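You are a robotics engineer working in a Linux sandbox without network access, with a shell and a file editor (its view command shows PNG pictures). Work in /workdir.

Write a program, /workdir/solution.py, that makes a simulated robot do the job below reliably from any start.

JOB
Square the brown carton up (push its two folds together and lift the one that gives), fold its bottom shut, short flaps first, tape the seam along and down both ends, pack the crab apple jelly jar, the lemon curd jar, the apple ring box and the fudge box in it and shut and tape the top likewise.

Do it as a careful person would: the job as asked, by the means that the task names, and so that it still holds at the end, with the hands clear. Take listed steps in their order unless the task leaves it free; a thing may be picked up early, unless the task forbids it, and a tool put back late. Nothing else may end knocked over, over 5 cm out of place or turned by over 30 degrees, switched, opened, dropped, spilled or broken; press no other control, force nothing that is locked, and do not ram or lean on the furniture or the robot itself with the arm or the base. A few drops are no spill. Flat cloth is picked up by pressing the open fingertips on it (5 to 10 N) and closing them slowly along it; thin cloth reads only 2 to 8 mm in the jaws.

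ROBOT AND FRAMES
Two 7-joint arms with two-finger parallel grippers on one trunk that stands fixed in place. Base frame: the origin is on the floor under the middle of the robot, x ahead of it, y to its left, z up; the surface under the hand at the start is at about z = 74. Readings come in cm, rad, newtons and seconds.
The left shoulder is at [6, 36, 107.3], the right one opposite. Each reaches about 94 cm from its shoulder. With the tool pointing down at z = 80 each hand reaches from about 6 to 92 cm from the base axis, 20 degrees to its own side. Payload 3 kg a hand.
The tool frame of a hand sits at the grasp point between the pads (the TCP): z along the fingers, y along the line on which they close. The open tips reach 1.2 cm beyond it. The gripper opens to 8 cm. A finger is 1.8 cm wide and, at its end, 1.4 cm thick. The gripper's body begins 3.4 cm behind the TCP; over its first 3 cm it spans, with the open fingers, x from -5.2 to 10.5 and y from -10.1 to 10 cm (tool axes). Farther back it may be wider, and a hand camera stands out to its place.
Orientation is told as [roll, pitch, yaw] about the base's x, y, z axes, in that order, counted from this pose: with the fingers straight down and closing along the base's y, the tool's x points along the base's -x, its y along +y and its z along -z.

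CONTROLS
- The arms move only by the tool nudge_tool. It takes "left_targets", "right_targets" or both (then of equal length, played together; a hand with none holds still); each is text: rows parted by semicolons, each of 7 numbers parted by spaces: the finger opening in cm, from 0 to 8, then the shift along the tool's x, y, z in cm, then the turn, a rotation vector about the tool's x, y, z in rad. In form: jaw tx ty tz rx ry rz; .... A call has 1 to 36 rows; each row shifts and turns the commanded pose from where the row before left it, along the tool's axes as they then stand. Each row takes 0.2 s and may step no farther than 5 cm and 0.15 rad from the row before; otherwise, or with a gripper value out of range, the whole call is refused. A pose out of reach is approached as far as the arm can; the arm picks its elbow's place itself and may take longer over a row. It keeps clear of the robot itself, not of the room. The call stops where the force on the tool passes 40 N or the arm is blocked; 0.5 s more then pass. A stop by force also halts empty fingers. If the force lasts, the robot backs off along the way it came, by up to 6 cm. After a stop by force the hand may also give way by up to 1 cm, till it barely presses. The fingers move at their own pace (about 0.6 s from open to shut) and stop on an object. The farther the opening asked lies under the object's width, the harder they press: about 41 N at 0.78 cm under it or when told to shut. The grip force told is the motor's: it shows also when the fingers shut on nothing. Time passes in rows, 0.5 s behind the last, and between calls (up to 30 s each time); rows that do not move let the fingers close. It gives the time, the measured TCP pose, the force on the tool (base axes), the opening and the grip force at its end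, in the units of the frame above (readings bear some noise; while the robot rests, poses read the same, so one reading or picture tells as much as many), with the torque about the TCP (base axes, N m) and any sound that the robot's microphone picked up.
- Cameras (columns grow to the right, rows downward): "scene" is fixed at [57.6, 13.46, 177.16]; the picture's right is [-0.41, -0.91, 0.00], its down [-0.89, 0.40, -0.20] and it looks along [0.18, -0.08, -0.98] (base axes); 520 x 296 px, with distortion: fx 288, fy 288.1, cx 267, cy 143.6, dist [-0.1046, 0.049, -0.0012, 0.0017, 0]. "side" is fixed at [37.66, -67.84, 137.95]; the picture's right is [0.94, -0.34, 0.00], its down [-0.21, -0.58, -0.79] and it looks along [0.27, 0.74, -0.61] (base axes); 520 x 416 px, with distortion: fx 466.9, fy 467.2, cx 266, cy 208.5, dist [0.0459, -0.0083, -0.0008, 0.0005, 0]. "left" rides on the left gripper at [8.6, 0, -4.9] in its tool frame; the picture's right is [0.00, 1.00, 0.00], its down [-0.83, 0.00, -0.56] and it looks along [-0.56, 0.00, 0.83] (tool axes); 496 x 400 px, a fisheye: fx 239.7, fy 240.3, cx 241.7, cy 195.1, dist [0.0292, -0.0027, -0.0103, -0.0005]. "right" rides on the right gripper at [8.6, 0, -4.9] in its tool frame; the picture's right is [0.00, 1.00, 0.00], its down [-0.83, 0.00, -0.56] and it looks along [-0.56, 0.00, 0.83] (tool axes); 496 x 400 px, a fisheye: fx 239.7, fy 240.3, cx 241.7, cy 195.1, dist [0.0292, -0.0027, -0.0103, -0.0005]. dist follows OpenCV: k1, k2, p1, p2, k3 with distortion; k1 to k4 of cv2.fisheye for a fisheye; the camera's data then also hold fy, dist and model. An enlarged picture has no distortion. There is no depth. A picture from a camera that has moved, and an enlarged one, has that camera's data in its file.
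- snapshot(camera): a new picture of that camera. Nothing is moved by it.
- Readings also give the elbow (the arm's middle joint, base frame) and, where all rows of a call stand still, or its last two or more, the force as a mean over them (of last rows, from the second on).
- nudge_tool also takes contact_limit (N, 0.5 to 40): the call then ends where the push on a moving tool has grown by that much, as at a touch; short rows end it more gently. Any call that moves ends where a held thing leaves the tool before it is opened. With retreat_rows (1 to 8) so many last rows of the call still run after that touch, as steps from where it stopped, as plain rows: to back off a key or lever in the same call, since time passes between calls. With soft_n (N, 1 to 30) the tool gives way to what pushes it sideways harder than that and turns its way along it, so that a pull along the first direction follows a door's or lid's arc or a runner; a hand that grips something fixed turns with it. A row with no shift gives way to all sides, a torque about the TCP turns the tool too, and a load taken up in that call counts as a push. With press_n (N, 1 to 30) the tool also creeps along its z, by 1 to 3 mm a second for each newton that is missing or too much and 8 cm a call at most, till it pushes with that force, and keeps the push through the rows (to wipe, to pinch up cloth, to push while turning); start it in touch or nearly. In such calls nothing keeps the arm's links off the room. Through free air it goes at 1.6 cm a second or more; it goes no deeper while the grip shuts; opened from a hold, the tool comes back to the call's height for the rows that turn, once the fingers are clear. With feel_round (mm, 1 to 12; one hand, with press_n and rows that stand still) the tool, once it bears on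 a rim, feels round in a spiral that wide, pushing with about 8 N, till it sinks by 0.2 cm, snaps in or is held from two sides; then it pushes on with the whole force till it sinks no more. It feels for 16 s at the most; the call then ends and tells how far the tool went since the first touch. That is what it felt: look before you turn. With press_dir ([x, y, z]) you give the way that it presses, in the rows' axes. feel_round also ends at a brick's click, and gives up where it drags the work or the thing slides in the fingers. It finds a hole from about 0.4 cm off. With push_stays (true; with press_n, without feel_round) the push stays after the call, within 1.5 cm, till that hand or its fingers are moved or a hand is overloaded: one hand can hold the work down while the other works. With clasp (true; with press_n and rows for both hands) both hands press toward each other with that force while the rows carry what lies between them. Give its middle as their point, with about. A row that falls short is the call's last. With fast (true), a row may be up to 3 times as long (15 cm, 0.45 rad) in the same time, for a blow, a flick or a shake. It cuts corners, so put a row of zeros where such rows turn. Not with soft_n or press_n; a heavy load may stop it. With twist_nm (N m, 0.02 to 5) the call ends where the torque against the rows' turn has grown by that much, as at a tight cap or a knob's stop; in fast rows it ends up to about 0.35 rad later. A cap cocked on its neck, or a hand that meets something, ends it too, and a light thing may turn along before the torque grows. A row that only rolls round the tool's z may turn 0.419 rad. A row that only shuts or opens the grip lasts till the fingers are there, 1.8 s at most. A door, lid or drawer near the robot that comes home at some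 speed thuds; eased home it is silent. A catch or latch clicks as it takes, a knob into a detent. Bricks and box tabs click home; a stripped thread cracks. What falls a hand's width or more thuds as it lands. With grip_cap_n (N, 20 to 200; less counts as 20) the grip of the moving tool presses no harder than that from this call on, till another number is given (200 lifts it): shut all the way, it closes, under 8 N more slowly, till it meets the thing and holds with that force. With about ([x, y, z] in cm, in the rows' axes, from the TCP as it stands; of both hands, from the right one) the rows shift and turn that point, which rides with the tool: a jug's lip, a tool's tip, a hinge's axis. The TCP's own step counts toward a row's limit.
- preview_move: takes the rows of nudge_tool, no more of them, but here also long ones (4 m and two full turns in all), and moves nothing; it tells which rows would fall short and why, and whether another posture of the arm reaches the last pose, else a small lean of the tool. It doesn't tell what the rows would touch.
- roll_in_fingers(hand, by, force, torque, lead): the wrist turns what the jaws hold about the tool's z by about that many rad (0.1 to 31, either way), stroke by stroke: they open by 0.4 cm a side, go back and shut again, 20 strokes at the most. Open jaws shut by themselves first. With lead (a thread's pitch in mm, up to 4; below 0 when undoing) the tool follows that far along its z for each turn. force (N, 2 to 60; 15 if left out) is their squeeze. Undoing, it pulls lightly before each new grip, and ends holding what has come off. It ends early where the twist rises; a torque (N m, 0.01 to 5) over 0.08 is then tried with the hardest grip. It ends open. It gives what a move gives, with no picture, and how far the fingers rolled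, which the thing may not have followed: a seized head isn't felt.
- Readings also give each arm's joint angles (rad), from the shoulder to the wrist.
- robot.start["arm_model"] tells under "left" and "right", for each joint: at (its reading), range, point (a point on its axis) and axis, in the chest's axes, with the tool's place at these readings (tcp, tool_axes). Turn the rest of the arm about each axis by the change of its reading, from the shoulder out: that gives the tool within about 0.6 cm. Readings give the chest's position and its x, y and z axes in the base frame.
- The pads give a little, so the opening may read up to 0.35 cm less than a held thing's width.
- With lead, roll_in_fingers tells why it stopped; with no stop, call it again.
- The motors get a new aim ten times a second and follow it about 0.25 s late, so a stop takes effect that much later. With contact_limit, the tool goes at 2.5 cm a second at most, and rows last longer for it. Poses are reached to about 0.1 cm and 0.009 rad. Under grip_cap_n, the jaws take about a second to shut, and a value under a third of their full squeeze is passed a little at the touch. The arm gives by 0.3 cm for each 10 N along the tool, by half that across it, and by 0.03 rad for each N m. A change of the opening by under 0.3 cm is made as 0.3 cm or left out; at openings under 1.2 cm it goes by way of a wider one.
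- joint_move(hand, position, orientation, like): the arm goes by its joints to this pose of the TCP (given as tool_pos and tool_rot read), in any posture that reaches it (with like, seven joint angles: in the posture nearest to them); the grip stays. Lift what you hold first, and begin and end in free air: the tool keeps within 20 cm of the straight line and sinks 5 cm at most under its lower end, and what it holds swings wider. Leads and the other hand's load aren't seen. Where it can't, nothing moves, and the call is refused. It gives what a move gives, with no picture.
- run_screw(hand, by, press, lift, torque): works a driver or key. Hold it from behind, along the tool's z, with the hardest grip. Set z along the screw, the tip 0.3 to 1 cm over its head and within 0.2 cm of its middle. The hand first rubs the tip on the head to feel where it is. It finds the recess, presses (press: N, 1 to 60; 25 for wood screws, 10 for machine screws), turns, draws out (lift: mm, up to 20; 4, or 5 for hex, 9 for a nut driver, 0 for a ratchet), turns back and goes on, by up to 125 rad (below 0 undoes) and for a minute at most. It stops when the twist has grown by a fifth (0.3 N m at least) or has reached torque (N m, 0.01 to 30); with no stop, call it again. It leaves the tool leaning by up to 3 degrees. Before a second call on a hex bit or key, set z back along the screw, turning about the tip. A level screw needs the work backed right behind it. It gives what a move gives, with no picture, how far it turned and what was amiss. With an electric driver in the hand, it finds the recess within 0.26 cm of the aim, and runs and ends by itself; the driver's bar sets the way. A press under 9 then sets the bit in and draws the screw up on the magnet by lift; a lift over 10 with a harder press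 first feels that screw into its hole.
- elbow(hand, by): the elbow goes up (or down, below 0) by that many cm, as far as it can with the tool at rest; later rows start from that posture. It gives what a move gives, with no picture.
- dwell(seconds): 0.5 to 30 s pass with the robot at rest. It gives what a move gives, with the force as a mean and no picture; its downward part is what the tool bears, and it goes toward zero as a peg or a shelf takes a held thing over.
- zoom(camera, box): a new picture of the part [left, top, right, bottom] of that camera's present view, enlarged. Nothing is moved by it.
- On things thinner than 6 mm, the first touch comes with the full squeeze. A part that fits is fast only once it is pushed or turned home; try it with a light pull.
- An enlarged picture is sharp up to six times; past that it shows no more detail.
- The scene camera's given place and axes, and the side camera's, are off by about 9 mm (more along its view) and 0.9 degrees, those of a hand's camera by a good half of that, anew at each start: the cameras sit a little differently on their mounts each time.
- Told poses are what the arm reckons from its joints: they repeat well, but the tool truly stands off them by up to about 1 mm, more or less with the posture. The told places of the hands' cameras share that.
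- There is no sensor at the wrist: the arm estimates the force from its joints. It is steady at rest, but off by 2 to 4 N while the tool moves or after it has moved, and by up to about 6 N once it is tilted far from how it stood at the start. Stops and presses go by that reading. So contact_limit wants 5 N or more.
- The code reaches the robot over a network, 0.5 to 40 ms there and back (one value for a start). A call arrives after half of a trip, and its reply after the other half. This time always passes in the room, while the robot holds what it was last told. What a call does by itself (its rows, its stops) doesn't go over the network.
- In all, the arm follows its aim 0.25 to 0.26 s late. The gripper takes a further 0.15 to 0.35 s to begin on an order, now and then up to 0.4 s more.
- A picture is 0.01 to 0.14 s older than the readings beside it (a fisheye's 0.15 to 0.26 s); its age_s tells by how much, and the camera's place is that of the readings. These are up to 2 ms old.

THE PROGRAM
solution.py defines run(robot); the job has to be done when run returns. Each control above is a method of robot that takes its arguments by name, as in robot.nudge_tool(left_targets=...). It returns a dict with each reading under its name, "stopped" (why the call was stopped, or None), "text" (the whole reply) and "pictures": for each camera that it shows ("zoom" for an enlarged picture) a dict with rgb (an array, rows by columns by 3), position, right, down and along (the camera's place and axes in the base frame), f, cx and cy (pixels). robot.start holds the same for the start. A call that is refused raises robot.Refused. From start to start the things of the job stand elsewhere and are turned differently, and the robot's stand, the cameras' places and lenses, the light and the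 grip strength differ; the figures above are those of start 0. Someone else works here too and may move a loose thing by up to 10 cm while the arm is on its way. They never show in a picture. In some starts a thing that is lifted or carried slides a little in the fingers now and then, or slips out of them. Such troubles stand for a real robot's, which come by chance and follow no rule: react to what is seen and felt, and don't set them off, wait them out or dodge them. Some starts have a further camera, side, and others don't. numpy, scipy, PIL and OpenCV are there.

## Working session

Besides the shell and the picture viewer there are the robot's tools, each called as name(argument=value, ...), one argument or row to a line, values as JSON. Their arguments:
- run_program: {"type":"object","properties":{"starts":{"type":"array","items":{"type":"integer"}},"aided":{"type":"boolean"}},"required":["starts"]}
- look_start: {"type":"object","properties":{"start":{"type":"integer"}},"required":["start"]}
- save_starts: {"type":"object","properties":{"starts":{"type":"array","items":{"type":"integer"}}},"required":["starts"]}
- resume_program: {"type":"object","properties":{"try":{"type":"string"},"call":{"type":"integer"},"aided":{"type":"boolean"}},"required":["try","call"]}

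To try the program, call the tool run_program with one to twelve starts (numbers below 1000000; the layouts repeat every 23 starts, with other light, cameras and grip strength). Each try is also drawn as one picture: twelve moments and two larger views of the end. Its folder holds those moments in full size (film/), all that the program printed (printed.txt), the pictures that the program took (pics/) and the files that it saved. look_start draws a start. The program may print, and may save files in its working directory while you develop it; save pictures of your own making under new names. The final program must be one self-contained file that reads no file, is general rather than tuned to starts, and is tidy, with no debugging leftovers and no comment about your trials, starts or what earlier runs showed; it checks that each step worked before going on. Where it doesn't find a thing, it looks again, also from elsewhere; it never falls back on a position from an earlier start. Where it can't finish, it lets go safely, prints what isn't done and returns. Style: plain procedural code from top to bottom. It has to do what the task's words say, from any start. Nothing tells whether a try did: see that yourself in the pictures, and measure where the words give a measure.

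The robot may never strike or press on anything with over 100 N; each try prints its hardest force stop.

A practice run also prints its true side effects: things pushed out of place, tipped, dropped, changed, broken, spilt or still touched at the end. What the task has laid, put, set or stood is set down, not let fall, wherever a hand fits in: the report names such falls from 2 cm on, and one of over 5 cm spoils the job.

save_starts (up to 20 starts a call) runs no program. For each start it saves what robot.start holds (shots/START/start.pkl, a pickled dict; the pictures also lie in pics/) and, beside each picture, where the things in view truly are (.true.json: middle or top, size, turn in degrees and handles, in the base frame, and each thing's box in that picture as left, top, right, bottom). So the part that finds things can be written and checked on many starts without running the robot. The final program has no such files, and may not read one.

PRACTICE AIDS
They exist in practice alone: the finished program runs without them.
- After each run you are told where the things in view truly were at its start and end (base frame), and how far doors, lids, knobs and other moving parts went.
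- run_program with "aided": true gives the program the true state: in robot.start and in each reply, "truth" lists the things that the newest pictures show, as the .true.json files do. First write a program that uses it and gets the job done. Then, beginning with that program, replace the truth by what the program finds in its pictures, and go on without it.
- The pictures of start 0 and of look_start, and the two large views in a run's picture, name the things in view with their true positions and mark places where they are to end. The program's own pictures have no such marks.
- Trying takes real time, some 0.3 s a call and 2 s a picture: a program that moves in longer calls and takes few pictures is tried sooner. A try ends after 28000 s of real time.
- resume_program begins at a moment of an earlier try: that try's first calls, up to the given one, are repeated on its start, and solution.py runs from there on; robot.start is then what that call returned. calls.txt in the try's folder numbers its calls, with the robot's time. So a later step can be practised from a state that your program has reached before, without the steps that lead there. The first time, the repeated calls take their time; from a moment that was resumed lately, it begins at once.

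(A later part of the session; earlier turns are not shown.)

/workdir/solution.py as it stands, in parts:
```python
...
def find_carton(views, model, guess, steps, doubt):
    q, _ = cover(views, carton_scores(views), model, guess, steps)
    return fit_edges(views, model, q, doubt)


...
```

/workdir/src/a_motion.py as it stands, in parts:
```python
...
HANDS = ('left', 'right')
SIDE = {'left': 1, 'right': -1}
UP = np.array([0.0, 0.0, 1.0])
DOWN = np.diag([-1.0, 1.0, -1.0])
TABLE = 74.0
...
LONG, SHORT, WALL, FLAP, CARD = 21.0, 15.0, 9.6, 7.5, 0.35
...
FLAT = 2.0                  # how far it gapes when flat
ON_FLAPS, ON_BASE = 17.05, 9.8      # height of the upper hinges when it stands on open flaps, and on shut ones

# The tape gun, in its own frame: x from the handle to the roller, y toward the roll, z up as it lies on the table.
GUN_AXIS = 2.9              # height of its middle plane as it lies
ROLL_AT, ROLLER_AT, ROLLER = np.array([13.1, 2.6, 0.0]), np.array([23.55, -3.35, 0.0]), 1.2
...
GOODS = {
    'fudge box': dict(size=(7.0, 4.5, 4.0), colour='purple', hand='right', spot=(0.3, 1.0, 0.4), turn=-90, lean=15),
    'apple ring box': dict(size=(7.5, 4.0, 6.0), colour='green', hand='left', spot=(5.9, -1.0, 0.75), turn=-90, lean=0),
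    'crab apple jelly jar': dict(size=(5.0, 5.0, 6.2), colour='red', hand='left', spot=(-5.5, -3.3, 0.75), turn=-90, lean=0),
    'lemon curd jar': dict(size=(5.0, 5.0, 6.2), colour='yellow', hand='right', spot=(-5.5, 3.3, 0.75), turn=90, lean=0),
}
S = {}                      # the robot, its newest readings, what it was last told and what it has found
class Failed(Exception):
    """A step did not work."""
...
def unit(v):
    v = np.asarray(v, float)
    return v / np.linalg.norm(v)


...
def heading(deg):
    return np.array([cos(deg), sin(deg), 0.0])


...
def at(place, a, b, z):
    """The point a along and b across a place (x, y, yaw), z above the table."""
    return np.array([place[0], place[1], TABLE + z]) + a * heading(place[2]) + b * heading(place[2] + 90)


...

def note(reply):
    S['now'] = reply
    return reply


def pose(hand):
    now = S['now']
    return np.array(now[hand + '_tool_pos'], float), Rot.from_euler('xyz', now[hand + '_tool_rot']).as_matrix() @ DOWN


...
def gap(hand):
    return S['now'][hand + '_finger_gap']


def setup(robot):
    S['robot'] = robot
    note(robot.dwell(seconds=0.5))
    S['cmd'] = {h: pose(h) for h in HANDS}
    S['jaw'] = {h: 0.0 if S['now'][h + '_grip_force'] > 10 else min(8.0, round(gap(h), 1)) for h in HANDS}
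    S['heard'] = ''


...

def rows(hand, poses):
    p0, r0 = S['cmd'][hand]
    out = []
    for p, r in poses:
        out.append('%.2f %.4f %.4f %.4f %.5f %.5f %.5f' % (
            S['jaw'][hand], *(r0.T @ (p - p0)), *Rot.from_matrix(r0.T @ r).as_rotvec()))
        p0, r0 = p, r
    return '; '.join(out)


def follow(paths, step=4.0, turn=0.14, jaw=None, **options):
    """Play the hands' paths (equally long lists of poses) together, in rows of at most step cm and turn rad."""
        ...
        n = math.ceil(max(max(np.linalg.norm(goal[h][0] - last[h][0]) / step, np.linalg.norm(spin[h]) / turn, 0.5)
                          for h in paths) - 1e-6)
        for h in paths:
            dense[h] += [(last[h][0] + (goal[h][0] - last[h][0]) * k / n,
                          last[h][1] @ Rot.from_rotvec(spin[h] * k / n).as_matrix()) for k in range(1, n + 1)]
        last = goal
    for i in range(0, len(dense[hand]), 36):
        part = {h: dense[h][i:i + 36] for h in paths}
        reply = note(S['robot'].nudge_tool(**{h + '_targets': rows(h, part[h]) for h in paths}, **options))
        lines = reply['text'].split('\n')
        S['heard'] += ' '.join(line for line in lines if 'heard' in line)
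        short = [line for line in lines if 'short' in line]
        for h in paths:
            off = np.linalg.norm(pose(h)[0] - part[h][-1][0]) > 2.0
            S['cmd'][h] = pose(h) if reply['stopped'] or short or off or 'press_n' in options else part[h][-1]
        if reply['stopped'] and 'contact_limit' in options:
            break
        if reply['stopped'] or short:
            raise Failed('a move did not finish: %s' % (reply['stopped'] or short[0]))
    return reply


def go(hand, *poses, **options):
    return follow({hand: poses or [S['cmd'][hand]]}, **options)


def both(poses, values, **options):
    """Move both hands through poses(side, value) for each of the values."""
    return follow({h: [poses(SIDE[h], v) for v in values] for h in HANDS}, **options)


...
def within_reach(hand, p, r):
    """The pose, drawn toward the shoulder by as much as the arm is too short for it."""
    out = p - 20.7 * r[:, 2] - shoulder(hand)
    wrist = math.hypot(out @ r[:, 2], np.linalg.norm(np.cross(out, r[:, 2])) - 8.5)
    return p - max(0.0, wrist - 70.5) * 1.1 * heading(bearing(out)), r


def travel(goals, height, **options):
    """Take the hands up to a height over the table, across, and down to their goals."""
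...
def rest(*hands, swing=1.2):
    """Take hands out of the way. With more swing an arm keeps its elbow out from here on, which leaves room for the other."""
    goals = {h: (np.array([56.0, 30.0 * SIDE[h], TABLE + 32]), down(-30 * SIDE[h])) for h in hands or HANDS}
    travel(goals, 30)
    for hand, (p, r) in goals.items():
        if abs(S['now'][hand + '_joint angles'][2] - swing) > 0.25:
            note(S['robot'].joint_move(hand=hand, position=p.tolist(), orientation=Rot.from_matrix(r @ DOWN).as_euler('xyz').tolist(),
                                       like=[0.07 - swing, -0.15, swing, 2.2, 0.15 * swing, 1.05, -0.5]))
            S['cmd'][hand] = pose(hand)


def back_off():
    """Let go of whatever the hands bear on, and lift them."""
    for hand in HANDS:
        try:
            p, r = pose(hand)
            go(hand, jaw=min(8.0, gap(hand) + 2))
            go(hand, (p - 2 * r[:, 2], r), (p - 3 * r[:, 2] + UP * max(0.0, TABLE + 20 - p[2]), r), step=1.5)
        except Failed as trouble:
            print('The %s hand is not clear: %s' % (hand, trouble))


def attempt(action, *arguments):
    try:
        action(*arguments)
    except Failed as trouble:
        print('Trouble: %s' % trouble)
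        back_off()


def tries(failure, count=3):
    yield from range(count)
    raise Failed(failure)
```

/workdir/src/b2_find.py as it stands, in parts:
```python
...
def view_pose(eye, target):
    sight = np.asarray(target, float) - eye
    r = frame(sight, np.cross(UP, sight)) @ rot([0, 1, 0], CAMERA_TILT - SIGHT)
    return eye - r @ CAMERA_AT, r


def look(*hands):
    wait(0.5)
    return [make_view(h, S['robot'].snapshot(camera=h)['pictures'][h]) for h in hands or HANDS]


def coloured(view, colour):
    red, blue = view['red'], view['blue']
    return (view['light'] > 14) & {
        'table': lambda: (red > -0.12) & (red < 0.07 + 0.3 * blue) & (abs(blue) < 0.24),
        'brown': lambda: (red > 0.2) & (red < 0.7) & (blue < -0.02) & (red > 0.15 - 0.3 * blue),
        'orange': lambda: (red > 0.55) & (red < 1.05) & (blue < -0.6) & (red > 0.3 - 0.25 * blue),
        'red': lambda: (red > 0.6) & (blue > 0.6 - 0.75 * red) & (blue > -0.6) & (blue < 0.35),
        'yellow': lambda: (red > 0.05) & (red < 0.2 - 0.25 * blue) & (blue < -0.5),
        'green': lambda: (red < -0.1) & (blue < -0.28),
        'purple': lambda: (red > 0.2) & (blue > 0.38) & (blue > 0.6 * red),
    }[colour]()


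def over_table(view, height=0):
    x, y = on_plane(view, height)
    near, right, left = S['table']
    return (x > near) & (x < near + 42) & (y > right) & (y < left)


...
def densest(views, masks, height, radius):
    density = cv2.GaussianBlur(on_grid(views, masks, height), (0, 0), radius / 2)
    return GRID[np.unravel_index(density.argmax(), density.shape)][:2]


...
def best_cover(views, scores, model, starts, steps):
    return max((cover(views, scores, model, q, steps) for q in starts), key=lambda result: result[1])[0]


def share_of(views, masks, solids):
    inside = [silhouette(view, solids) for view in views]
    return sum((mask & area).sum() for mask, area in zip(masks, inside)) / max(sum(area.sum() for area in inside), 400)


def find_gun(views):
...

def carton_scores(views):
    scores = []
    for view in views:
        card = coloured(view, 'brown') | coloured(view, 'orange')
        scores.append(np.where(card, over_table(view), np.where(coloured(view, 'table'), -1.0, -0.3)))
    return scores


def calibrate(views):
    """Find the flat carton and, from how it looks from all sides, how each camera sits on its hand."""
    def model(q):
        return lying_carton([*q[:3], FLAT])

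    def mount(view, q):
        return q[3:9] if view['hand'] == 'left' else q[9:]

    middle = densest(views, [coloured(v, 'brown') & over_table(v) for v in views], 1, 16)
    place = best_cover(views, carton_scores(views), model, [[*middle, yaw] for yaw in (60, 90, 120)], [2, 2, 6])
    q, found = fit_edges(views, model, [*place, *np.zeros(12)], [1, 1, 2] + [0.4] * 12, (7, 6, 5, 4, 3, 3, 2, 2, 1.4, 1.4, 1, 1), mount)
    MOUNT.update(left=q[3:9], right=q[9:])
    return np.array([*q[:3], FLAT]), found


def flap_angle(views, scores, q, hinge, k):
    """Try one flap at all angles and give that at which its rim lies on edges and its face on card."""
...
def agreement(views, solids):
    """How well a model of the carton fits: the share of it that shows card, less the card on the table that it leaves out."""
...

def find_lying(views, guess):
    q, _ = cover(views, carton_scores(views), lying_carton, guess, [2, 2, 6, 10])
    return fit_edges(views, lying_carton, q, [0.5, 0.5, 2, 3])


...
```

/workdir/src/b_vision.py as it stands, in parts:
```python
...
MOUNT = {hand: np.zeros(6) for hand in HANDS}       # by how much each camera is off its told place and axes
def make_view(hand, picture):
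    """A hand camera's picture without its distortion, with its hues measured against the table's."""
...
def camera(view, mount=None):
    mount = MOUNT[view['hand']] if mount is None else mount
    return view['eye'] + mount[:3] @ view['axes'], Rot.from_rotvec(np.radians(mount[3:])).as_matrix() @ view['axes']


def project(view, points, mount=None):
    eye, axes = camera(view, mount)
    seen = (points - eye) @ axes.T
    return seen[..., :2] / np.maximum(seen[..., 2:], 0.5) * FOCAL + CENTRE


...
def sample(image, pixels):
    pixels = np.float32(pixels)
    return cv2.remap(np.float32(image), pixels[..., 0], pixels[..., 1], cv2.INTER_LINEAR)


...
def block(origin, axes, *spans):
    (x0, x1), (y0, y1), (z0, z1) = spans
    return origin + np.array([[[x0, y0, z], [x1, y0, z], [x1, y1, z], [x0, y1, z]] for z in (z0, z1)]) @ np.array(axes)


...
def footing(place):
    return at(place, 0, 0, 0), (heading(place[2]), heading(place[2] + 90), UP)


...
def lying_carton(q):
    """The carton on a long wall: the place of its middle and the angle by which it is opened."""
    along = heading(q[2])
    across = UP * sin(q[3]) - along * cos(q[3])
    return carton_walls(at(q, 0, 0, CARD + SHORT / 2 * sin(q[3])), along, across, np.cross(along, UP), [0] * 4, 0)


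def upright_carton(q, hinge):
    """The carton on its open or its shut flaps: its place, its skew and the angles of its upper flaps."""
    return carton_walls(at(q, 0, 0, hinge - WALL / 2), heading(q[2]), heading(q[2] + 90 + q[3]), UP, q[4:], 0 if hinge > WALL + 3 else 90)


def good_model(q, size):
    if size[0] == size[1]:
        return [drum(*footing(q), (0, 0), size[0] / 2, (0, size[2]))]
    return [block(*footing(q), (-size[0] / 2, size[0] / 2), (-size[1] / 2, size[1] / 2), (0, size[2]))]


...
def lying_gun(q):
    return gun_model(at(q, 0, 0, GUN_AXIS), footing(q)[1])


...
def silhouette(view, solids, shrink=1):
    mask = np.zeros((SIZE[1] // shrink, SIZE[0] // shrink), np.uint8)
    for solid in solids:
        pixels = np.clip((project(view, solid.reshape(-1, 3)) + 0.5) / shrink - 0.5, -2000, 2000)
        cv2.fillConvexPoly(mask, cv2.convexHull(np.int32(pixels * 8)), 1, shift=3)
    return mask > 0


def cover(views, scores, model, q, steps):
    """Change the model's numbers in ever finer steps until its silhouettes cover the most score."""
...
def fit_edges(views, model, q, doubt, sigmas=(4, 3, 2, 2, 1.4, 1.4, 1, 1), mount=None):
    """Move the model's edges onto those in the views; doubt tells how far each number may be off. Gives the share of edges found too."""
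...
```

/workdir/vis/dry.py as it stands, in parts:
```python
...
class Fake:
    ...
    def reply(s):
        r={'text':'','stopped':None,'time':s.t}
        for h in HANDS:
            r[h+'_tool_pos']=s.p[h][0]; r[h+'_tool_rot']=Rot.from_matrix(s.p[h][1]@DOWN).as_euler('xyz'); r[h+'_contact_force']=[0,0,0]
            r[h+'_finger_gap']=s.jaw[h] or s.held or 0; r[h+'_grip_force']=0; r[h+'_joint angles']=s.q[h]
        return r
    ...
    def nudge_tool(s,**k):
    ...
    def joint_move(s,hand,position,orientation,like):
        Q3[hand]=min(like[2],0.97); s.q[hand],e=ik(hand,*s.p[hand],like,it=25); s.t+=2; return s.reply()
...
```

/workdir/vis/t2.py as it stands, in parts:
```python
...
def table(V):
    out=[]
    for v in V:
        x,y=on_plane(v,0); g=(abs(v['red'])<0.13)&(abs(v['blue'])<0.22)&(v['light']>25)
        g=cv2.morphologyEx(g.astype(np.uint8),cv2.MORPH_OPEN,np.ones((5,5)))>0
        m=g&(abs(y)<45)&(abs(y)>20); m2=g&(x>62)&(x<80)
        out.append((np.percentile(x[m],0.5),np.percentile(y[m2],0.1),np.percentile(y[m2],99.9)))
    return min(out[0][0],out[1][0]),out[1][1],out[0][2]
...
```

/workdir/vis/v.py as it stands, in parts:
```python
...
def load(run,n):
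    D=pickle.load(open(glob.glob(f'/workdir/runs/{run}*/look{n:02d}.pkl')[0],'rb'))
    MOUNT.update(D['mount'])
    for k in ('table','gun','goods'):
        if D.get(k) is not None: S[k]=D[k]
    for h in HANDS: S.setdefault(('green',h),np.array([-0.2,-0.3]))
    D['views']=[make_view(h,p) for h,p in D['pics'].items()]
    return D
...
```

```bash
cd /workdir; cp -r src src_v1; sed -n 1,80p vis/dry.py; grep -v "look \|true" runs/060_start24/printed.txt | cut -c1-150 | head -60
```

```text
"""dry run of the steps with a kinematic stand-in for the robot"""
exec(open("/workdir/vis/v.py").read())
import inspect
exec(open('/workdir/work/kin.py').read().replace('from lib import *',''),globals())
def seg(a,b,c,d):
    t=np.linspace(0,1,15)[:,None]
    return np.linalg.norm((a+(b-a)*t)[:,None]-(c+(d-c)*t)[None],axis=2).min()
HS=np.array([[0.5,8,-5.6,3.5],[0.5,-8,-5.6,3.5],[2.3,0,-6.5,8.06],[7.96,0,-7,4.9],[3.17,1.97,-17.2,8.5]])
FS=np.array([[-10.7,2.1,2.3,8.67],[-0.6,5.5,0.1,7.5],[-22,0,2,7.5],[0,0,0,6]])
def arm_gap(Ka,Kb,a):
    c=Ka[0]+(HS[:,:3]*[1,1 if a=='left' else -1,1])@Ka[1].T
    u,sd=unit(Kb[2][4]-Kb[2][3]),Kb[3][5]
    sd=unit(sd-u*(sd@u)); w=np.cross(u,sd); sd=sd*(1 if a=='left' else -1)
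    d=np.vstack([Kb[2][4]+FS[:,:3]@np.array([u,sd,w]),Kb[2][6]]); r=np.r_[FS[:,3],2.9]
    D=np.linalg.norm(c[:,None]-d[None],axis=2)-HS[:,3,None]-r[None]
    return round(float(D.min()),1),a[0]+'%d-%d'%np.unravel_index(D.argmin(),D.shape)
exec(open('/workdir/work/col.py').read())
class Fake:
    def __init__(s):
        s.q={h:_M[h]['at'].copy() for h in HANDS}; s.p={h:fk(h,s.q[h])[:2] for h in HANDS}; s.jaw={h:8.0 for h in HANDS}; s.t=0; s.log={}; s.held=None
    def reply(s):
        r={'text':'','stopped':None,'time':s.t}
        for h in HANDS:
            r[h+'_tool_pos']=s.p[h][0]; r[h+'_tool_rot']=Rot.from_matrix(s.p[h][1]@DOWN).as_euler('xyz'); r[h+'_contact_force']=[0,0,0]
            r[h+'_finger_gap']=s.jaw[h] or s.held or 0; r[h+'_grip_force']=0; r[h+'_joint angles']=s.q[h]
        return r
    def dwell(s,seconds): s.t+=seconds; return s.reply()
    def nudge_tool(s,**k):
        st=[f for f in inspect.stack() if f.filename=='sol' and f.function not in('follow','go','both','travel','attempt','press','<dictcomp>','<listcomp>')]
        tag=(st[0].function,st[0].lineno) if st else ('?',0)
        R={h:np.array([[float(x) for x in row.split()] for row in k[h+'_targets'].split(';')]) for h in HANDS if h+'_targets' in k}
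        L=s.log.setdefault(tag,dict(err=0,m=9,j='',d=(99,''),reach=0,t=0))
        for i in range(len(next(iter(R.values())))):
            for h,rw in R.items():
                p,r=s.p[h]; s.jaw[h]=rw[i,0]; s.p[h]=(p+r@rw[i,1:4],r@Rot.from_rotvec(rw[i,4:]).as_matrix())
                s.q[h],e=ik(h,*s.p[h],s.q[h],it=25); L['err']=max(L['err'],e)
                m=margin(h,s.q[h])
                if m.min()<L['m']: L['m']=m.min(); L['j']=h[0]+str(m.argmin()+1)
            K={h:fk(h,s.q[h]) for h in HANDS}
            for h in R: L['reach']=max(L['reach'],np.linalg.norm(K[h][2][4]-K[h][2][0]))
            for a,b in(HANDS,HANDS[::-1]):
                L['d']=min(L['d'],arm_gap(K[a],K[b],a))
            if np.linalg.norm(K['left'][0]-K['right'][0])<30: L['hh']=min(L.get('hh',(99,)),hands_gap(s.p['left'],s.p['right'],s.jaw['left'],s.jaw['right']))
            s.t+=0.2; L['t']+=0.2
        s.t+=0.5; return s.reply()
    def joint_move(s,hand,position,orientation,like):
        Q3[hand]=min(like[2],0.97); s.q[hand],e=ik(hand,*s.p[hand],like,it=25); s.t+=2; return s.reply()
    def brief(s,tag=''):
        G={}
        for (f,_),L in s.log.items():
            g=G.setdefault(f,dict(err=0,m=(9,''),d=(99,''),reach=0,hh=(99,)))
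            g.update(err=max(g['err'],L['err']),m=min(g['m'],(round(float(L['m']),2),L['j'])),d=min(g['d'],L['d']),reach=max(g['reach'],L['reach']),hh=min(g['hh'],L.get('hh',(99,))))
        for f,g in G.items():
            if g['err']>0.15 or g['m'][0]<0.2 or g['d'][0]<4.5 or g['reach']>70.8 or g['hh'][0]<1.5: print(tag,f,'err %.1f reach %.1f'%(g['err'],g['reach']),g['m'],g['d'],g['hh'])
        s.log={}
    def show(s,every=False):
        for tag,L in s.log.items():
            if every or L['err']>0.15 or L['m']<0.15 or L['d'][0]<3 or L['reach']>70.5 or L.get('hh',(99,))[0]<1.5:
                print('%-16s %4d err %.1f margin %.2f %s arm-arm %s reach %.1f t %.0f'%(*tag,L['err'],L['m'],L['j'],L['d'],L['reach'],L['t']),L.get('hh',''))
        s.log={}
def log(tag): pass
def glog(*a): pass
def touch_down(q,hinge,s,lean): go('left',on_seam(q,hinge,s,0,0,lean))
def look(*h): return []
def see_upright(guess,hinge):
    top = hinge + FLAP * cos(min(np.abs(guess[4:])))
    travel(eyes(guess, top), top + 6); return np.array(guess,float)
def see_lying(guess):
    top = 1 + SHORT * sin(guess[3]); travel(eyes(guess, top), top + 8); return np.array(guess,float)
def find_gun(views): return S['gun']
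def find_good(name,views): F.held=GOODS[name]['size'][1]; return S['goods'][name]
F=Fake(); setup(F)
if __name__=='__main__':
    X=float(sys.argv[1]); S['table']=(X-9.5,-70,69); S['gun']=np.array([75.4,38.2,5])
    S['goods']={'fudge box':np.array([76,-50,0.]),'apple ring box':np.array([65.3,31.5,0]),'crab apple jelly jar':np.array([66.1,57,0]),'lemon curd jar':np.array([67.2,-61,0])}
    Q3W=0.4
    rest(swing=0.1)
    q=np.array([*station('flat'),2.]); q=square_up(q); q=stand_up(q); F.brief()
    q=seal(shut(q,ON_FLAPS),ON_FLAPS); F.brief()
    q=open_top(turn_over(q))
mount {'left': [0.07, 0.17, 0.71, -0.29, 0.06, 0.01], 'right': [0.28, 0.09, 0.47, -0.5, -0.34, 0.04]} found 0.57 table (np.float64(59.0), np.float64(-
park crab apple jelly jar [66. 57.  0.] 1.1673350033442051
picked crab apple jelly jar t26 l F[0, 0, -2] d[-0.03, 0.05, -0.02] g4.91 r F[-1, 2, -1] d[-0.01, -0.02, -0.02] g8.00 
put crab apple jelly jar False [-0.03  0.06  0.23] t34 l F[-1, 1, -1] d[-0.03, 0.06, 0.13] g4.91 r F[-2, 2, -2] d[0.02, 0.01, 0.01] g8.00 
park fudge box [ 76. -50.   0.] 1.297
picked fudge box t46 l F[0, 1, 0] d[-0.11, 0.03, 0.11] g6.01 r F[-3, -2, -3] d[0.02, 0.02, 0.03] g4.34 
put fudge box False [-0.05 -0.01  0.14] t54 l F[0, 0, 0] d[-0.09, 0.03, 0.13] g6.01 r F[-2, 1, -2] d[-0.05, -0.01, 0.04] g4.34 
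park lemon curd jar [ 65. -60.   0.] 0.980030522428831
picked lemon curd jar t65 l F[0, 1, 0] d[-0.06, 0.02, 0.13] g6.01 r F[-2, 1, -2] d[-0.02, -0.02, -0.06] g4.93 
put lemon curd jar False [ 0.15 -0.08  0.02] t73 l F[0, 0, 1] d[-0.06, 0.0, 0.14] g6.01 r F[-3, 0, 0] d[0.15, -0.08, -0.08] g4.92 
park apple ring box [65. 32.  0.] 0.8816349229758498
picked apple ring box t87 l F[0, 2, 0] d[0.0, 0.01, -0.06] g4.21 r F[-2, 0, -1] d[0.06, -0.05, -0.06] g6.02 
put apple ring box False [ 0.05 -0.05  0.55] t95 l F[-2, 0, 6] d[0.05, -0.05, 0.45] g4.18 r F[-2, -1, 0] d[0.05, -0.06, -0.05] g6.02 
pressing t104 l F[-3, 1, 5] d[0.04, 0.02, 0.43] g6.96 r F[-2, -1, 6] d[0.07, -0.01, 0.42] g7.05 
preloaded t120 l F[-4, 29, 6] d[0.41, 1.53, -0.01] g6.01 r F[-3, -26, 0] d[0.03, -1.4, 0.2] g5.96 
opened t130 l F[0, 4, 2] d[0.12, 0.15, 0.11] g6.00 r F[-2, -3, 5] d[0.12, -0.03, 0.63] g5.97 
over t138 l F[0, 0, 0] d[-0.01, -0.03, 0.07] g6.00 r F[-1, -4, 8] d[0.1, -0.03, 0.53] g5.97 
clasped t166 l F[-1, 13, -2] d[0.18, 0.66, -0.05] g4.99 r F[-1, -11, -3] d[0.17, -0.83, 0.05] g5.04 
rolled t176 l F[1, 13, -1] d[0.21, 0.78, -0.04] g4.98 r F[0, -10, -7] d[0.17, -0.67, 0.03] g5.03 
shorts down t241 l F[1, 0, 9] d[-0.12, -0.12, 0.51] g7.98 r F[-1, 1, 1] d[0.05, 0.13, 0.13] g8.00 
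held t262 l F[0, 1, 1] d[-0.06, 0.01, 0.02] g7.98 r F[-2, 1, 3] d[0.09, 0.01, 0.03] g7.97 
left long t274 l F[2, -4, 7] d[0.13, -0.21, 0.5] g3.98 r F[-3, 3, 1] d[0.06, -0.01, 0.02] g8.00 
right long t297 l F[2, -3, 8] d[0.13, -0.24, 0.53] g3.99 r F[-6, 4, 8] d[-0.08, 0.34, 0.48] g3.97 
holder t338 l F[-1, 2, -2] d[0.04, 0.05, -0.1] g2.20 r F[0, 0, 10] d[0.02, 0.01, 0.29] g4.36 
hover t349 l F[0, 1, -5] d[-0.04, 0.06, -0.08] g2.20 r F[-1, -1, 11] d[0.02, 0.02, 0.28] g4.37 
landed t350 l F[-1, 1, 3] d[-0.01, 0.02, 0.17] g2.20 r F[0, 0, 10] d[0.03, 0.02, 0.25] g4.38  rip
tack t352 l F[-1, 0, 3] d[-0.04, 0.05, 0.23] g2.20 r F[-1, 0, 11] d[0.03, 0.01, 0.25] g4.39  rip
let go t356 l F[1, 2, -5] d[0.03, -0.04, -0.1] g2.20 r F[-1, -2, -3] d[-0.1, -0.07, -0.15] g4.46  snap
steady t365 l F[0, 0, -5] d[-0.05, 0.02, -0.08] g2.20 r F[-2, 1, 12] d[0.0, 0.0, 0.0] g7.95 
hover t369 l F[0, 2, -5] d[0.02, 0.13, -0.2] g2.20 r F[-2, 1, 12] d[-0.01, 0.01, 0.0] g7.95 
near wall t372 l F[-6, -2, -4] d[-0.33, -0.13, -0.22] g2.25 r F[-1, 2, 12] d[0.0, 0.01, 0.0] g7.95 
s -14 t374 l F[-5, -2, -6] d[-0.3, -0.15, -0.39] g2.26 r F[-1, 2, 12] d[0.0, 0.01, 0.0] g7.95  rip, rip
s -9 t376 l F[-6, -2, 1] d[-0.47, -0.29, -0.07] g2.29 r F[-2, 1, 14] d[0.0, 0.01, 0.0] g7.95  rip
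s 0 t380 l F[-2, 2, 6] d[-0.0, 0.12, 0.29] g2.20 r F[-2, 1, 12] d[0.03, 0.03, 0.0] g7.95  snap
s 9 t385 l F[-1, 2, 4] d[-0.03, 0.2, 0.36] g2.20 r F[-2, 1, 12] d[0.02, 0.04, 0.0] g7.95 
s 14 t387 l F[2, 2, 6] d[0.02, 0.3, 0.49] g2.27 r F[-2, 1, 12] d[0.02, 0.04, 0.0] g7.95 
s 18 t389 l F[0, 1, 6] d[-0.05, 0.21, 0.46] g2.90 r F[-2, 1, 14] d[0.02, 0.05, 0.0] g7.95 
cut t391 l F[2, 1, 8] d[-0.01, 0.27, 0.58] g3.15 r F[-2, 1, 12] d[0.0, 0.08, 0.0] g7.95 
pressing t432 l F[-1, 2, 2] d[0.04, -0.06, 0.11] g7.00 r F[0, 0, 1] d[0.11, 0.07, 0.1] g7.02 
clasped t460 l F[-1, 13, 0] d[0.09, 0.74, -0.15] g5.05 r F[4, -12, -4] d[0.31, -0.79, 0.07] g5.00 
rolled t470 l F[2, 12, -2] d[0.25, 0.87, -0.27] g5.06 r F[-1, -10, -4] d[0.11, -0.64, -0.02] g5.00 
picked fudge box t562 l F[-1, 0, 1] d[0.05, 0.02, -0.02] g4.00 r F[-2, 0, -1] d[-0.05, 0.0, -0.07] g4.34 
put fudge box False [ 0.13 -0.03 -0.01] t573 l F[0, 0, 1] d[0.03, 0.03, -0.01] g4.00 r F[-1, 1, 1] d[0.13, -0.03, -0.11] g4.34 
picked apple ring box t597 l F[0, 0, 0] d[0.02, 0.09, 0.03] g3.93 r F[-3, 1, 1] d[0.02, 0.0, -0.04] g5.54 
put apple ring box False [0.16 0.03 0.11] t606 l F[-1, -1, 2] d[0.16, 0.03, 0.01] g3.93 r F[-2, 0, 0] d[-0.01, -0.04, -0.03] g5.54 
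picked crab apple jelly jar t630 l F[-1, 2, -2] d[-0.03, 0.04, -0.01] g4.91 r F[-2, 0, -2] d[0.05, -0.01, 0.01] g5.54 
put crab apple jelly jar True [-0.08  0.04  0.56] t642 l F[-1, 1, 0] d[0.0, 0.0, 0.0] g4.76 r F[-1, 0, -1] d[0.06, 0.03, 0.0] g5.54 
picked lemon curd jar t664 l F[0, 0, 0] d[0.03, 0.0, -0.02] g5.96 r F[-1, 0, -2] d[-0.06, -0.05, -0.01] g4.92 
put lemon curd jar False [ 0.23 -0.02  0.01] t676 l F[-1, 0, 0] d[0.02, 0.05, -0.07] g5.96 r F[1, 0, 0] d[0.23, -0.02, -0.09] g4.92 
shorts down t738 l F[0, 2, 4] d[-0.0, -0.06, 0.38] g7.95 r F[-3, -2, 1] d[-0.0, -0.11, 0.19] g7.94 
held t759 l F[1, 2, 0] d[-0.06, 0.02, 0.04] g7.97 r F[0, 1, 2] d[-0.03, -0.03, 0.01] g7.93 
left long t773 l F[5, -2, 7] d[0.04, -0.18, 0.37] g3.97 r F[0, 2, 1] d[-0.05, -0.04, -0.04] g7.96 
right long t796 l F[2, -1, 7] d[-0.04, -0.1, 0.37] g3.97 r F[-4, 6, 7] d[-0.26, 0.23, 0.33] g4.04 
holder t838 l F[0, 2, -3] d[-0.01, 0.01, -0.04] g2.20 r F[-2, 1, 8] d[0.05, 0.05, 0.28] g4.47 
hover t848 l F[0, 1, -4] d[0.01, 0.03, -0.01] g2.20 r F[-1, 1, 7] d[0.05, 0.04, 0.25] g4.48 
landed t849 l F[0, 2, -2] d[0.07, 0.06, 0.12] g2.20 r F[-1, 2, 5] d[0.07, 0.04, 0.18] g4.51 
tack t852 l F[-1, 0, 1] d[0.02, 0.08, 0.19] g2.20 r F[0, 0, 5] d[0.04, 0.04, 0.1] g4.51  rip, rip
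let go t856 l F[-1, 2, -5] d[0.09, 0.03, -0.05] g2.20 r F[0, 0, -1] d[-0.02, -0.04, -0.06] g4.53  snap
steady t864 l F[-1, 1, -5] d[0.03, 0.05, 0.02] g2.20 r F[-5, -1, 14] d[0.0, 0.0, 0.0] g8.00 
hover t868 l F[0, 2, -4] d[0.03, 0.07, 0.08] g2.20 r F[-5, -2, 12] d[0.0, 0.01, 0.0] g8.00 
```

```bash
cd /workdir; python3 - <<'E'
import re
def between(s,a,b,new):
    i=s.index(a); j=s.index(b,i) if b else len(s)
    return s[:i]+new+s[j:]

# ------------------------------------------------ motion
s=open('src/a_motion.py').read()
s=between(s,"def note(reply)","def pose(hand)",'''def call(control, **arguments):
    try:
        S['now'] = getattr(S['robot'], control)(**arguments)
    except S['robot'].Refused as refusal:
        raise Failed('the robot refused: %s' % refusal)
    S['heard'] += ' '.join(line for line in S['now']['text'].split('\\n') if 'heard' in line)
    return S['now']


''')
s=between(s,"def setup(robot)","def rows(hand",'''def holds(hand):
    return S['jaw'][hand] == 0 and gap(hand) > 1.5


def wait(seconds):
    call('dwell', seconds=seconds)


def setup(robot):
    S.update(robot=robot, heard='', at={}, put_back={})
    wait(0.5)
    S['cmd'] = {h: pose(h) for h in HANDS}
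    S['jaw'] = {h: 8.0 for h in HANDS}


''')
s=s.replace("""        reply = note(S['robot'].nudge_tool(**{h + '_targets': rows(h, part[h]) for h in paths}, **options))
        lines = reply['text'].split('\\n')
        S['heard'] += ' '.join(line for line in lines if 'heard' in line)
        short = [line for line in lines if 'short' in line]
""","""        reply = call('nudge_tool', **{h + '_targets': rows(h, part[h]) for h in paths}, **options)
        short = [line for line in reply['text'].split('\\n') if 'short' in line]
""")
s=s.replace('''def both(poses, values''','''def approach(paths, step=1.0):
    """Play paths on which the hands should meet nothing, and stop at once if they do."""
    if follow(paths, step=step, contact_limit=12)['stopped']:
        raise Failed('a hand met something on its way')


def both(poses, values''')
s=s.replace("""            note(S['robot'].joint_move(hand=hand, position=p.tolist(), orientation=Rot.from_matrix(r @ DOWN).as_euler('xyz').tolist(),
                                       like=[0.07 - swing, -0.15, swing, 2.2, 0.15 * swing, 1.05, -0.5]))
""","""            call('joint_move', hand=hand, position=p.tolist(), orientation=Rot.from_matrix(r @ DOWN).as_euler('xyz').tolist(),
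                 like=[0.07 - swing, -0.15, swing, 2.2, 0.15 * swing, 1.05, -0.5])
""")
s=between(s,"def back_off()","def tries(",'''def back_off():
    """Lift both hands off whatever they bear on. A hand that carries something keeps it."""
    for hand in HANDS:
        try:
            p, r = S['cmd'][hand] = pose(hand)
            if not holds(hand):
                go(hand, jaw=min(8.0, gap(hand) + 2))
                p = p - 2.5 * r[:, 2]
            go(hand, (p, r), within_reach(hand, p + UP * np.clip(TABLE + 30 - p[2], 3, 14), r), step=1.5)
        except Failed as trouble:
            print('The %s hand is not clear: %s' % (hand, trouble))


def attempt(action, *arguments):
    """Tell whether an action ran to its end; if not, the hands back off."""
    try:
        action(*arguments)
    except Failed as trouble:
        print('Trouble: %s' % trouble)
        back_off()
        return False
    return True


''')
s=s.replace("""GUN_AXIS = 2.9 ""","""GUN = 'tape gun'
GUN_AXIS = 2.9 """)
s=s.replace("""ON_FLAPS, ON_BASE = 17.05, 9.8      # height of the upper hinges when it stands on open flaps, and on shut ones""",
"""LYING, ON_FLAPS, ON_BASE = 0.0, 17.05, 9.8      # how it stands: the height of its upper hinges, if it has any""")
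open('src/a_motion.py','w').write(s)

# ------------------------------------------------ finding
s=open('src/b2_find.py').read()
s=between(s,"def look(*hands)","def coloured",'''def look(*hands):
    wait(0.5)
    for hand in HANDS:
        if np.linalg.norm(pose(hand)[0] - S['cmd'][hand][0]) > 0.15 and S['jaw'][hand] > 0:
            S['cmd'][hand] = pose(hand)
    return [make_view(h, S['robot'].snapshot(camera=h)['pictures'][h]) for h in hands or HANDS]


def look_round(higher):
    """Views of the whole table, from three places for each hand."""
    views = []
    for eye, target in (((52, 32, 40), (72, 30, 0)), ((66, 28, 32), (71, -2, 0)), ((82, 27, 30), (69, 0, 0))):
        eye, target = np.add(eye, [-higher, higher / 2, TABLE + higher]), np.add(target, [0, higher, TABLE])
        travel({h: within_reach(h, *view_pose(eye * [1, SIDE[h], 1], target * [1, SIDE[h], 1])) for h in HANDS}, 28, jaw=8)
        views += look()
    return views


''')
s=between(s,"def find_good(","def carton_scores",'''def own_colour(name, view):
    """Where a view shows a good's colour, with its lettering and pattern filled in."""
    mask = cv2.morphologyEx(np.uint8(coloured(view, GOODS[name]['colour'])), cv2.MORPH_OPEN, np.ones((2, 2)))
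    return cv2.morphologyEx(mask, cv2.MORPH_CLOSE, np.ones((9, 9))) > 0


def find_good(name, views):
    size = GOODS[name]['size']
    own = [own_colour(name, v) & over_table(v, 3) for v in views]
    if GOODS[name]['colour'] == 'red':
        own = [mask & (cv2.dilate(np.uint8(silhouette(v, lying_gun(S['at'][GUN]))), np.ones((13, 13))) == 0) for v, mask in zip(views, own)]
    bare = [coloured(v, 'table') & ~mask for v, mask in zip(views, own)]
    scores = [np.where(mask, 1.0, np.where(table | coloured(v, 'brown'), -1.0, 0.2)) for v, mask, table in zip(views, own, bare)]
    middle = densest(views, own, size[2] * 0.6, 4)
    turn = 0 if size[0] == size[1] else 12

    def model(q):
        return good_model(q, size)

    place = best_cover(views, scores, model, [[*middle, yaw] for yaw in range(0, 180, 45 if turn else 180)], [1, 1, turn])
    place, _ = fit_edges(views, model, place, [0.3, 0.3, 4], sigmas=(3, 2, 2, 1.4))
    return place if share_of(views, own, model(place)) > 0.3 and share_of(views, bare, model(place)) < 0.15 else None


def locate(name, views):
    """Find the gun or a good in the views, or else by looking round the table."""
    for higher in tries('the %s is not to be found' % name, 4):
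        if higher:
            views = look_round(3 * higher)
        place = find_gun(views) if name == GUN else find_good(name, views)
        if place is not None:
            S['at'][name] = place
            return place


def is_packed(name, views, q):
    length, width, height = GOODS[name]['size']
    inside = block(*footing(q), (-LONG / 2, LONG / 2), (-SHORT / 2, SHORT / 2), (height, height + 0.5))
    return share_of(views, [own_colour(name, v) for v in views], [inside]) * LONG * SHORT > 0.35 * length * width


''')
s=s.replace("""    MOUNT.update(left=q[3:9], right=q[9:])
    return np.array([*q[:3], FLAT]), found
""","""    MOUNT.update(left=q[3:9], right=q[9:])
    return np.array([*q[:3], FLAT]), found + agreement(views, model(q)) - 1
""")
s=between(s,"def find_lying(",None,'''def find_carton(views, guess, hinge):
    """Fit the carton from a guess on. Gives its numbers and how well they fit."""
    def model(q):
        return upright_carton(q, hinge) if hinge else lying_carton(q)

    scores = carton_scores(views)
    steps, doubt = ([2, 2, 6, 0, 0, 0, 0, 0], [0.5, 0.5, 2, 2, 5, 5, 5, 5]) if hinge else ([2, 2, 6, 10], [0.5, 0.5, 2, 3])
    q = guess
    for _ in range(3):
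        q, found = fit_edges(views, model, cover(views, scores, model, q, steps)[0], doubt)
        scanned = q.copy()
        for k in (1, 3, 0, 2) if hinge else ():
            scanned[4 + k] = flap_angle(views, scores, scanned, hinge, k)
        if abs(scanned - q).max() < 8:
            break
        q = scanned
    return q, found + agreement(views, model(q)) - 1


def tape_cover(views, q, hinge):
    """For spots up one end, along the seam and down the other, whether a view shows tape there and not beside it."""
    spots = [(a, CARD, UP) for a in np.arange(-9.5, 10)]
    spots += [(side * (LONG / 2 + CARD), -z, side * heading(q[2])) for side in (1, -1) for z in (1, 2, 3, 4)]
    taped = []
    for a, z, normal in spots:
        points = np.array([at(q, a, b, hinge + z) for b in (-1.2, -0.8, 0.8, 1.2, -5, -4.5, 4.5, 5)])
        blues = [sample(v['blue'], project(v, points)[None])[0] for v in views if unit(camera(v)[0] - points[0]) @ normal > 0.2]
        taped.append(max((np.median(blue[4:]) - max(blue[:2].mean(), blue[2:4].mean()) for blue in blues), default=0))
    return np.array(taped)
''')
open('src/b2_find.py','w').write(s)
E
cat > vis/t14.py <<'E'
from v import *
np.set_printoptions(precision=1,linewidth=250)
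for run,n in (('064',1),('063',1),('060',16),('060',17),('060',38),('060',35)):
    D=load(run,n); print(run,n,np.int32(100*tape_cover(D['views'],D['true'],D['hinge'])))
for n in (20,22,25,28,31,32):
    D=load('060',n); q=[68.5,-0.9,39]
    print(n,[round(share_of(D['views'],[own_colour(name,v) for v in D['views']],[block(*footing(q),(-LONG/2,LONG/2),(-SHORT/2,SHORT/2),(G['size'][2],G['size'][2]+.5))])*315/G['size'][0]/G['size'][1],2) for name,G in GOODS.items()])
S['at']={}
for n in (4,5,6,7,21,24,27,30):
    D=load('060',n); S['at'][GUN]=S['gun']; q=find_good(D['kind'],D['views']); print(n,None if q is None else np.round(q-D['true'],2))
E
cd vis; python3 t14.py
```

```text
064 1 [ 69  71  70  72  71  73  75  74  74  73  73  73  73  71  70  69  69  69  69  69   0   0   0   0 101 100  98  99]
063 1 [ 70  71  72  73  75  72  74  75  75  75  74  73  74  72  72  69  68  69  69  62   0   0   0   0 104  99  99  97]
060 16 [ 22   0  -1  -1   0   0   0   0   0   0   0   0   0  16  73  71  70  72  71  64   0   0   0   0 100  98  97  99]
060 17 [34  0  0  0  0  0  0  0  0  0 -1 -1 -1 10 75 74 72 72 72 61  0  0 -3  0 60 51 52 47]
060 38 [75 74 76 76 74 76 76 77 77 77 75 76 75 73 75 74 71 71 71 61 13  5 11  0 98 96 95 89]
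060 35 [ 4 -4 -8 -5 -4 -3  0 16 23 24 17 10  8  0  2  3 -1 -3 -5 -3  0  0  0  0  0  0  0 21]
20 [np.float64(0.0), np.float64(0.0), np.float64(0.0), np.float64(0.0)]
22 [np.float64(1.02), np.float64(0.0), np.float64(0.0), np.float64(0.0)]
25 [np.float64(1.03), np.float64(0.66), np.float64(0.0), np.float64(0.0)]
28 [np.float64(1.02), np.float64(0.95), np.float64(0.41), np.float64(0.03)]
31 [np.float64(0.98), np.float64(0.87), np.float64(0.56), np.float64(0.65)]
32 [np.float64(0.91), np.float64(0.37), np.float64(0.61), np.float64(0.48)]
4 [-0.2  0.2  0. ]
5 [-0.1 -0.1  0.4]
6 [-0.4  0.2  0. ]
7 [ 0.4 -0.5 -0.8]
21 [-0.1  0.   0.2]
24 None
27 [-0.3 -0.   0. ]
30 [-0.4  0.2  0. ]
```

```bash
cd /workdir/vis; cat > t15.py <<'E'
from v import *
S['at']={}
for n in (24,7,1,2,3):
    D=load('060',n); S['at'][GUN]=S['gun'] if S.get('gun') is not None else [0,0,0]; name='apple ring box'
    t=D['true'] if n>3 else [90.6,13.6,-57]
    for v in D['views']:
        m=silhouette(v,good_model(t,GOODS[name]['size']))
        if m.sum()<50: continue
        tb=cv2.dilate(np.uint8(m),np.ones((41,41)))>cv2.dilate(np.uint8(m),np.ones((9,9)))
        print(n,m.sum(),'red',np.percentile(v['red'][m],[10,30,50,70,90]),'blue',np.percentile(v['blue'][m],[10,30,50,70,90]),'own',own_colour(name,v)[m].mean().round(2),'| ring',np.percentile(v['red'][tb],[2,50,98]),np.percentile(v['blue'][tb],[2,50,98]))
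E
python3 t15.py
```

```text
24 13351 red [-0.23 -0.21 -0.2  -0.17 -0.01] blue [-0.5  -0.46 -0.4  -0.35 -0.07] own 0.8 | ring [-0.02  0.01  0.04] [-0.19  0.05  0.09]
7 15031 red [-0.42 -0.38 -0.22 -0.16  0.1 ] blue [-0.8  -0.69 -0.46 -0.33  0.03] own 0.69 | ring [-0.04 -0.    0.2 ] [-0.16 -0.01  0.21]
1 1828 red [-0.36 -0.19 -0.1   0.01  0.17] blue [-0.75 -0.42 -0.27 -0.05  0.13] own 0.51 | ring [-0.02 -0.    0.28] [-0.05  0.    0.21]
1 2337 red [-0.17 -0.08  0.07  0.15  0.17] blue [-0.43 -0.27 -0.03  0.09  0.12] own 0.28 | ring [-0.03 -0.02  0.26] [-0.06 -0.03  0.18]
2 4419 red [-0.4  -0.22 -0.2  -0.07  0.15] blue [-0.8  -0.46 -0.41 -0.21  0.1 ] own 0.65 | ring [-0.03 -0.02  0.17] [-0.11 -0.02  0.2 ]
2 1930 red [-0.19 -0.09  0.05  0.16  0.18] blue [-0.44 -0.25 -0.02  0.11  0.15] own 0.31 | ring [-0.02 -0.01  0.3 ] [-0.09  0.    0.22]
3 6426 red [-0.39 -0.22 -0.21 -0.19 -0.07] blue [-0.8  -0.45 -0.43 -0.39 -0.2 ] own 0.85 | ring [-0.05 -0.02 -0.01] [-0.29 -0.04 -0.01]
3 3057 red [-0.26 -0.2  -0.06  0.13  0.18] blue [-0.7  -0.47 -0.23  0.04  0.11] own 0.48 | ring [-0.03 -0.01  0.14] [-0.09 -0.03  0.1 ]
```

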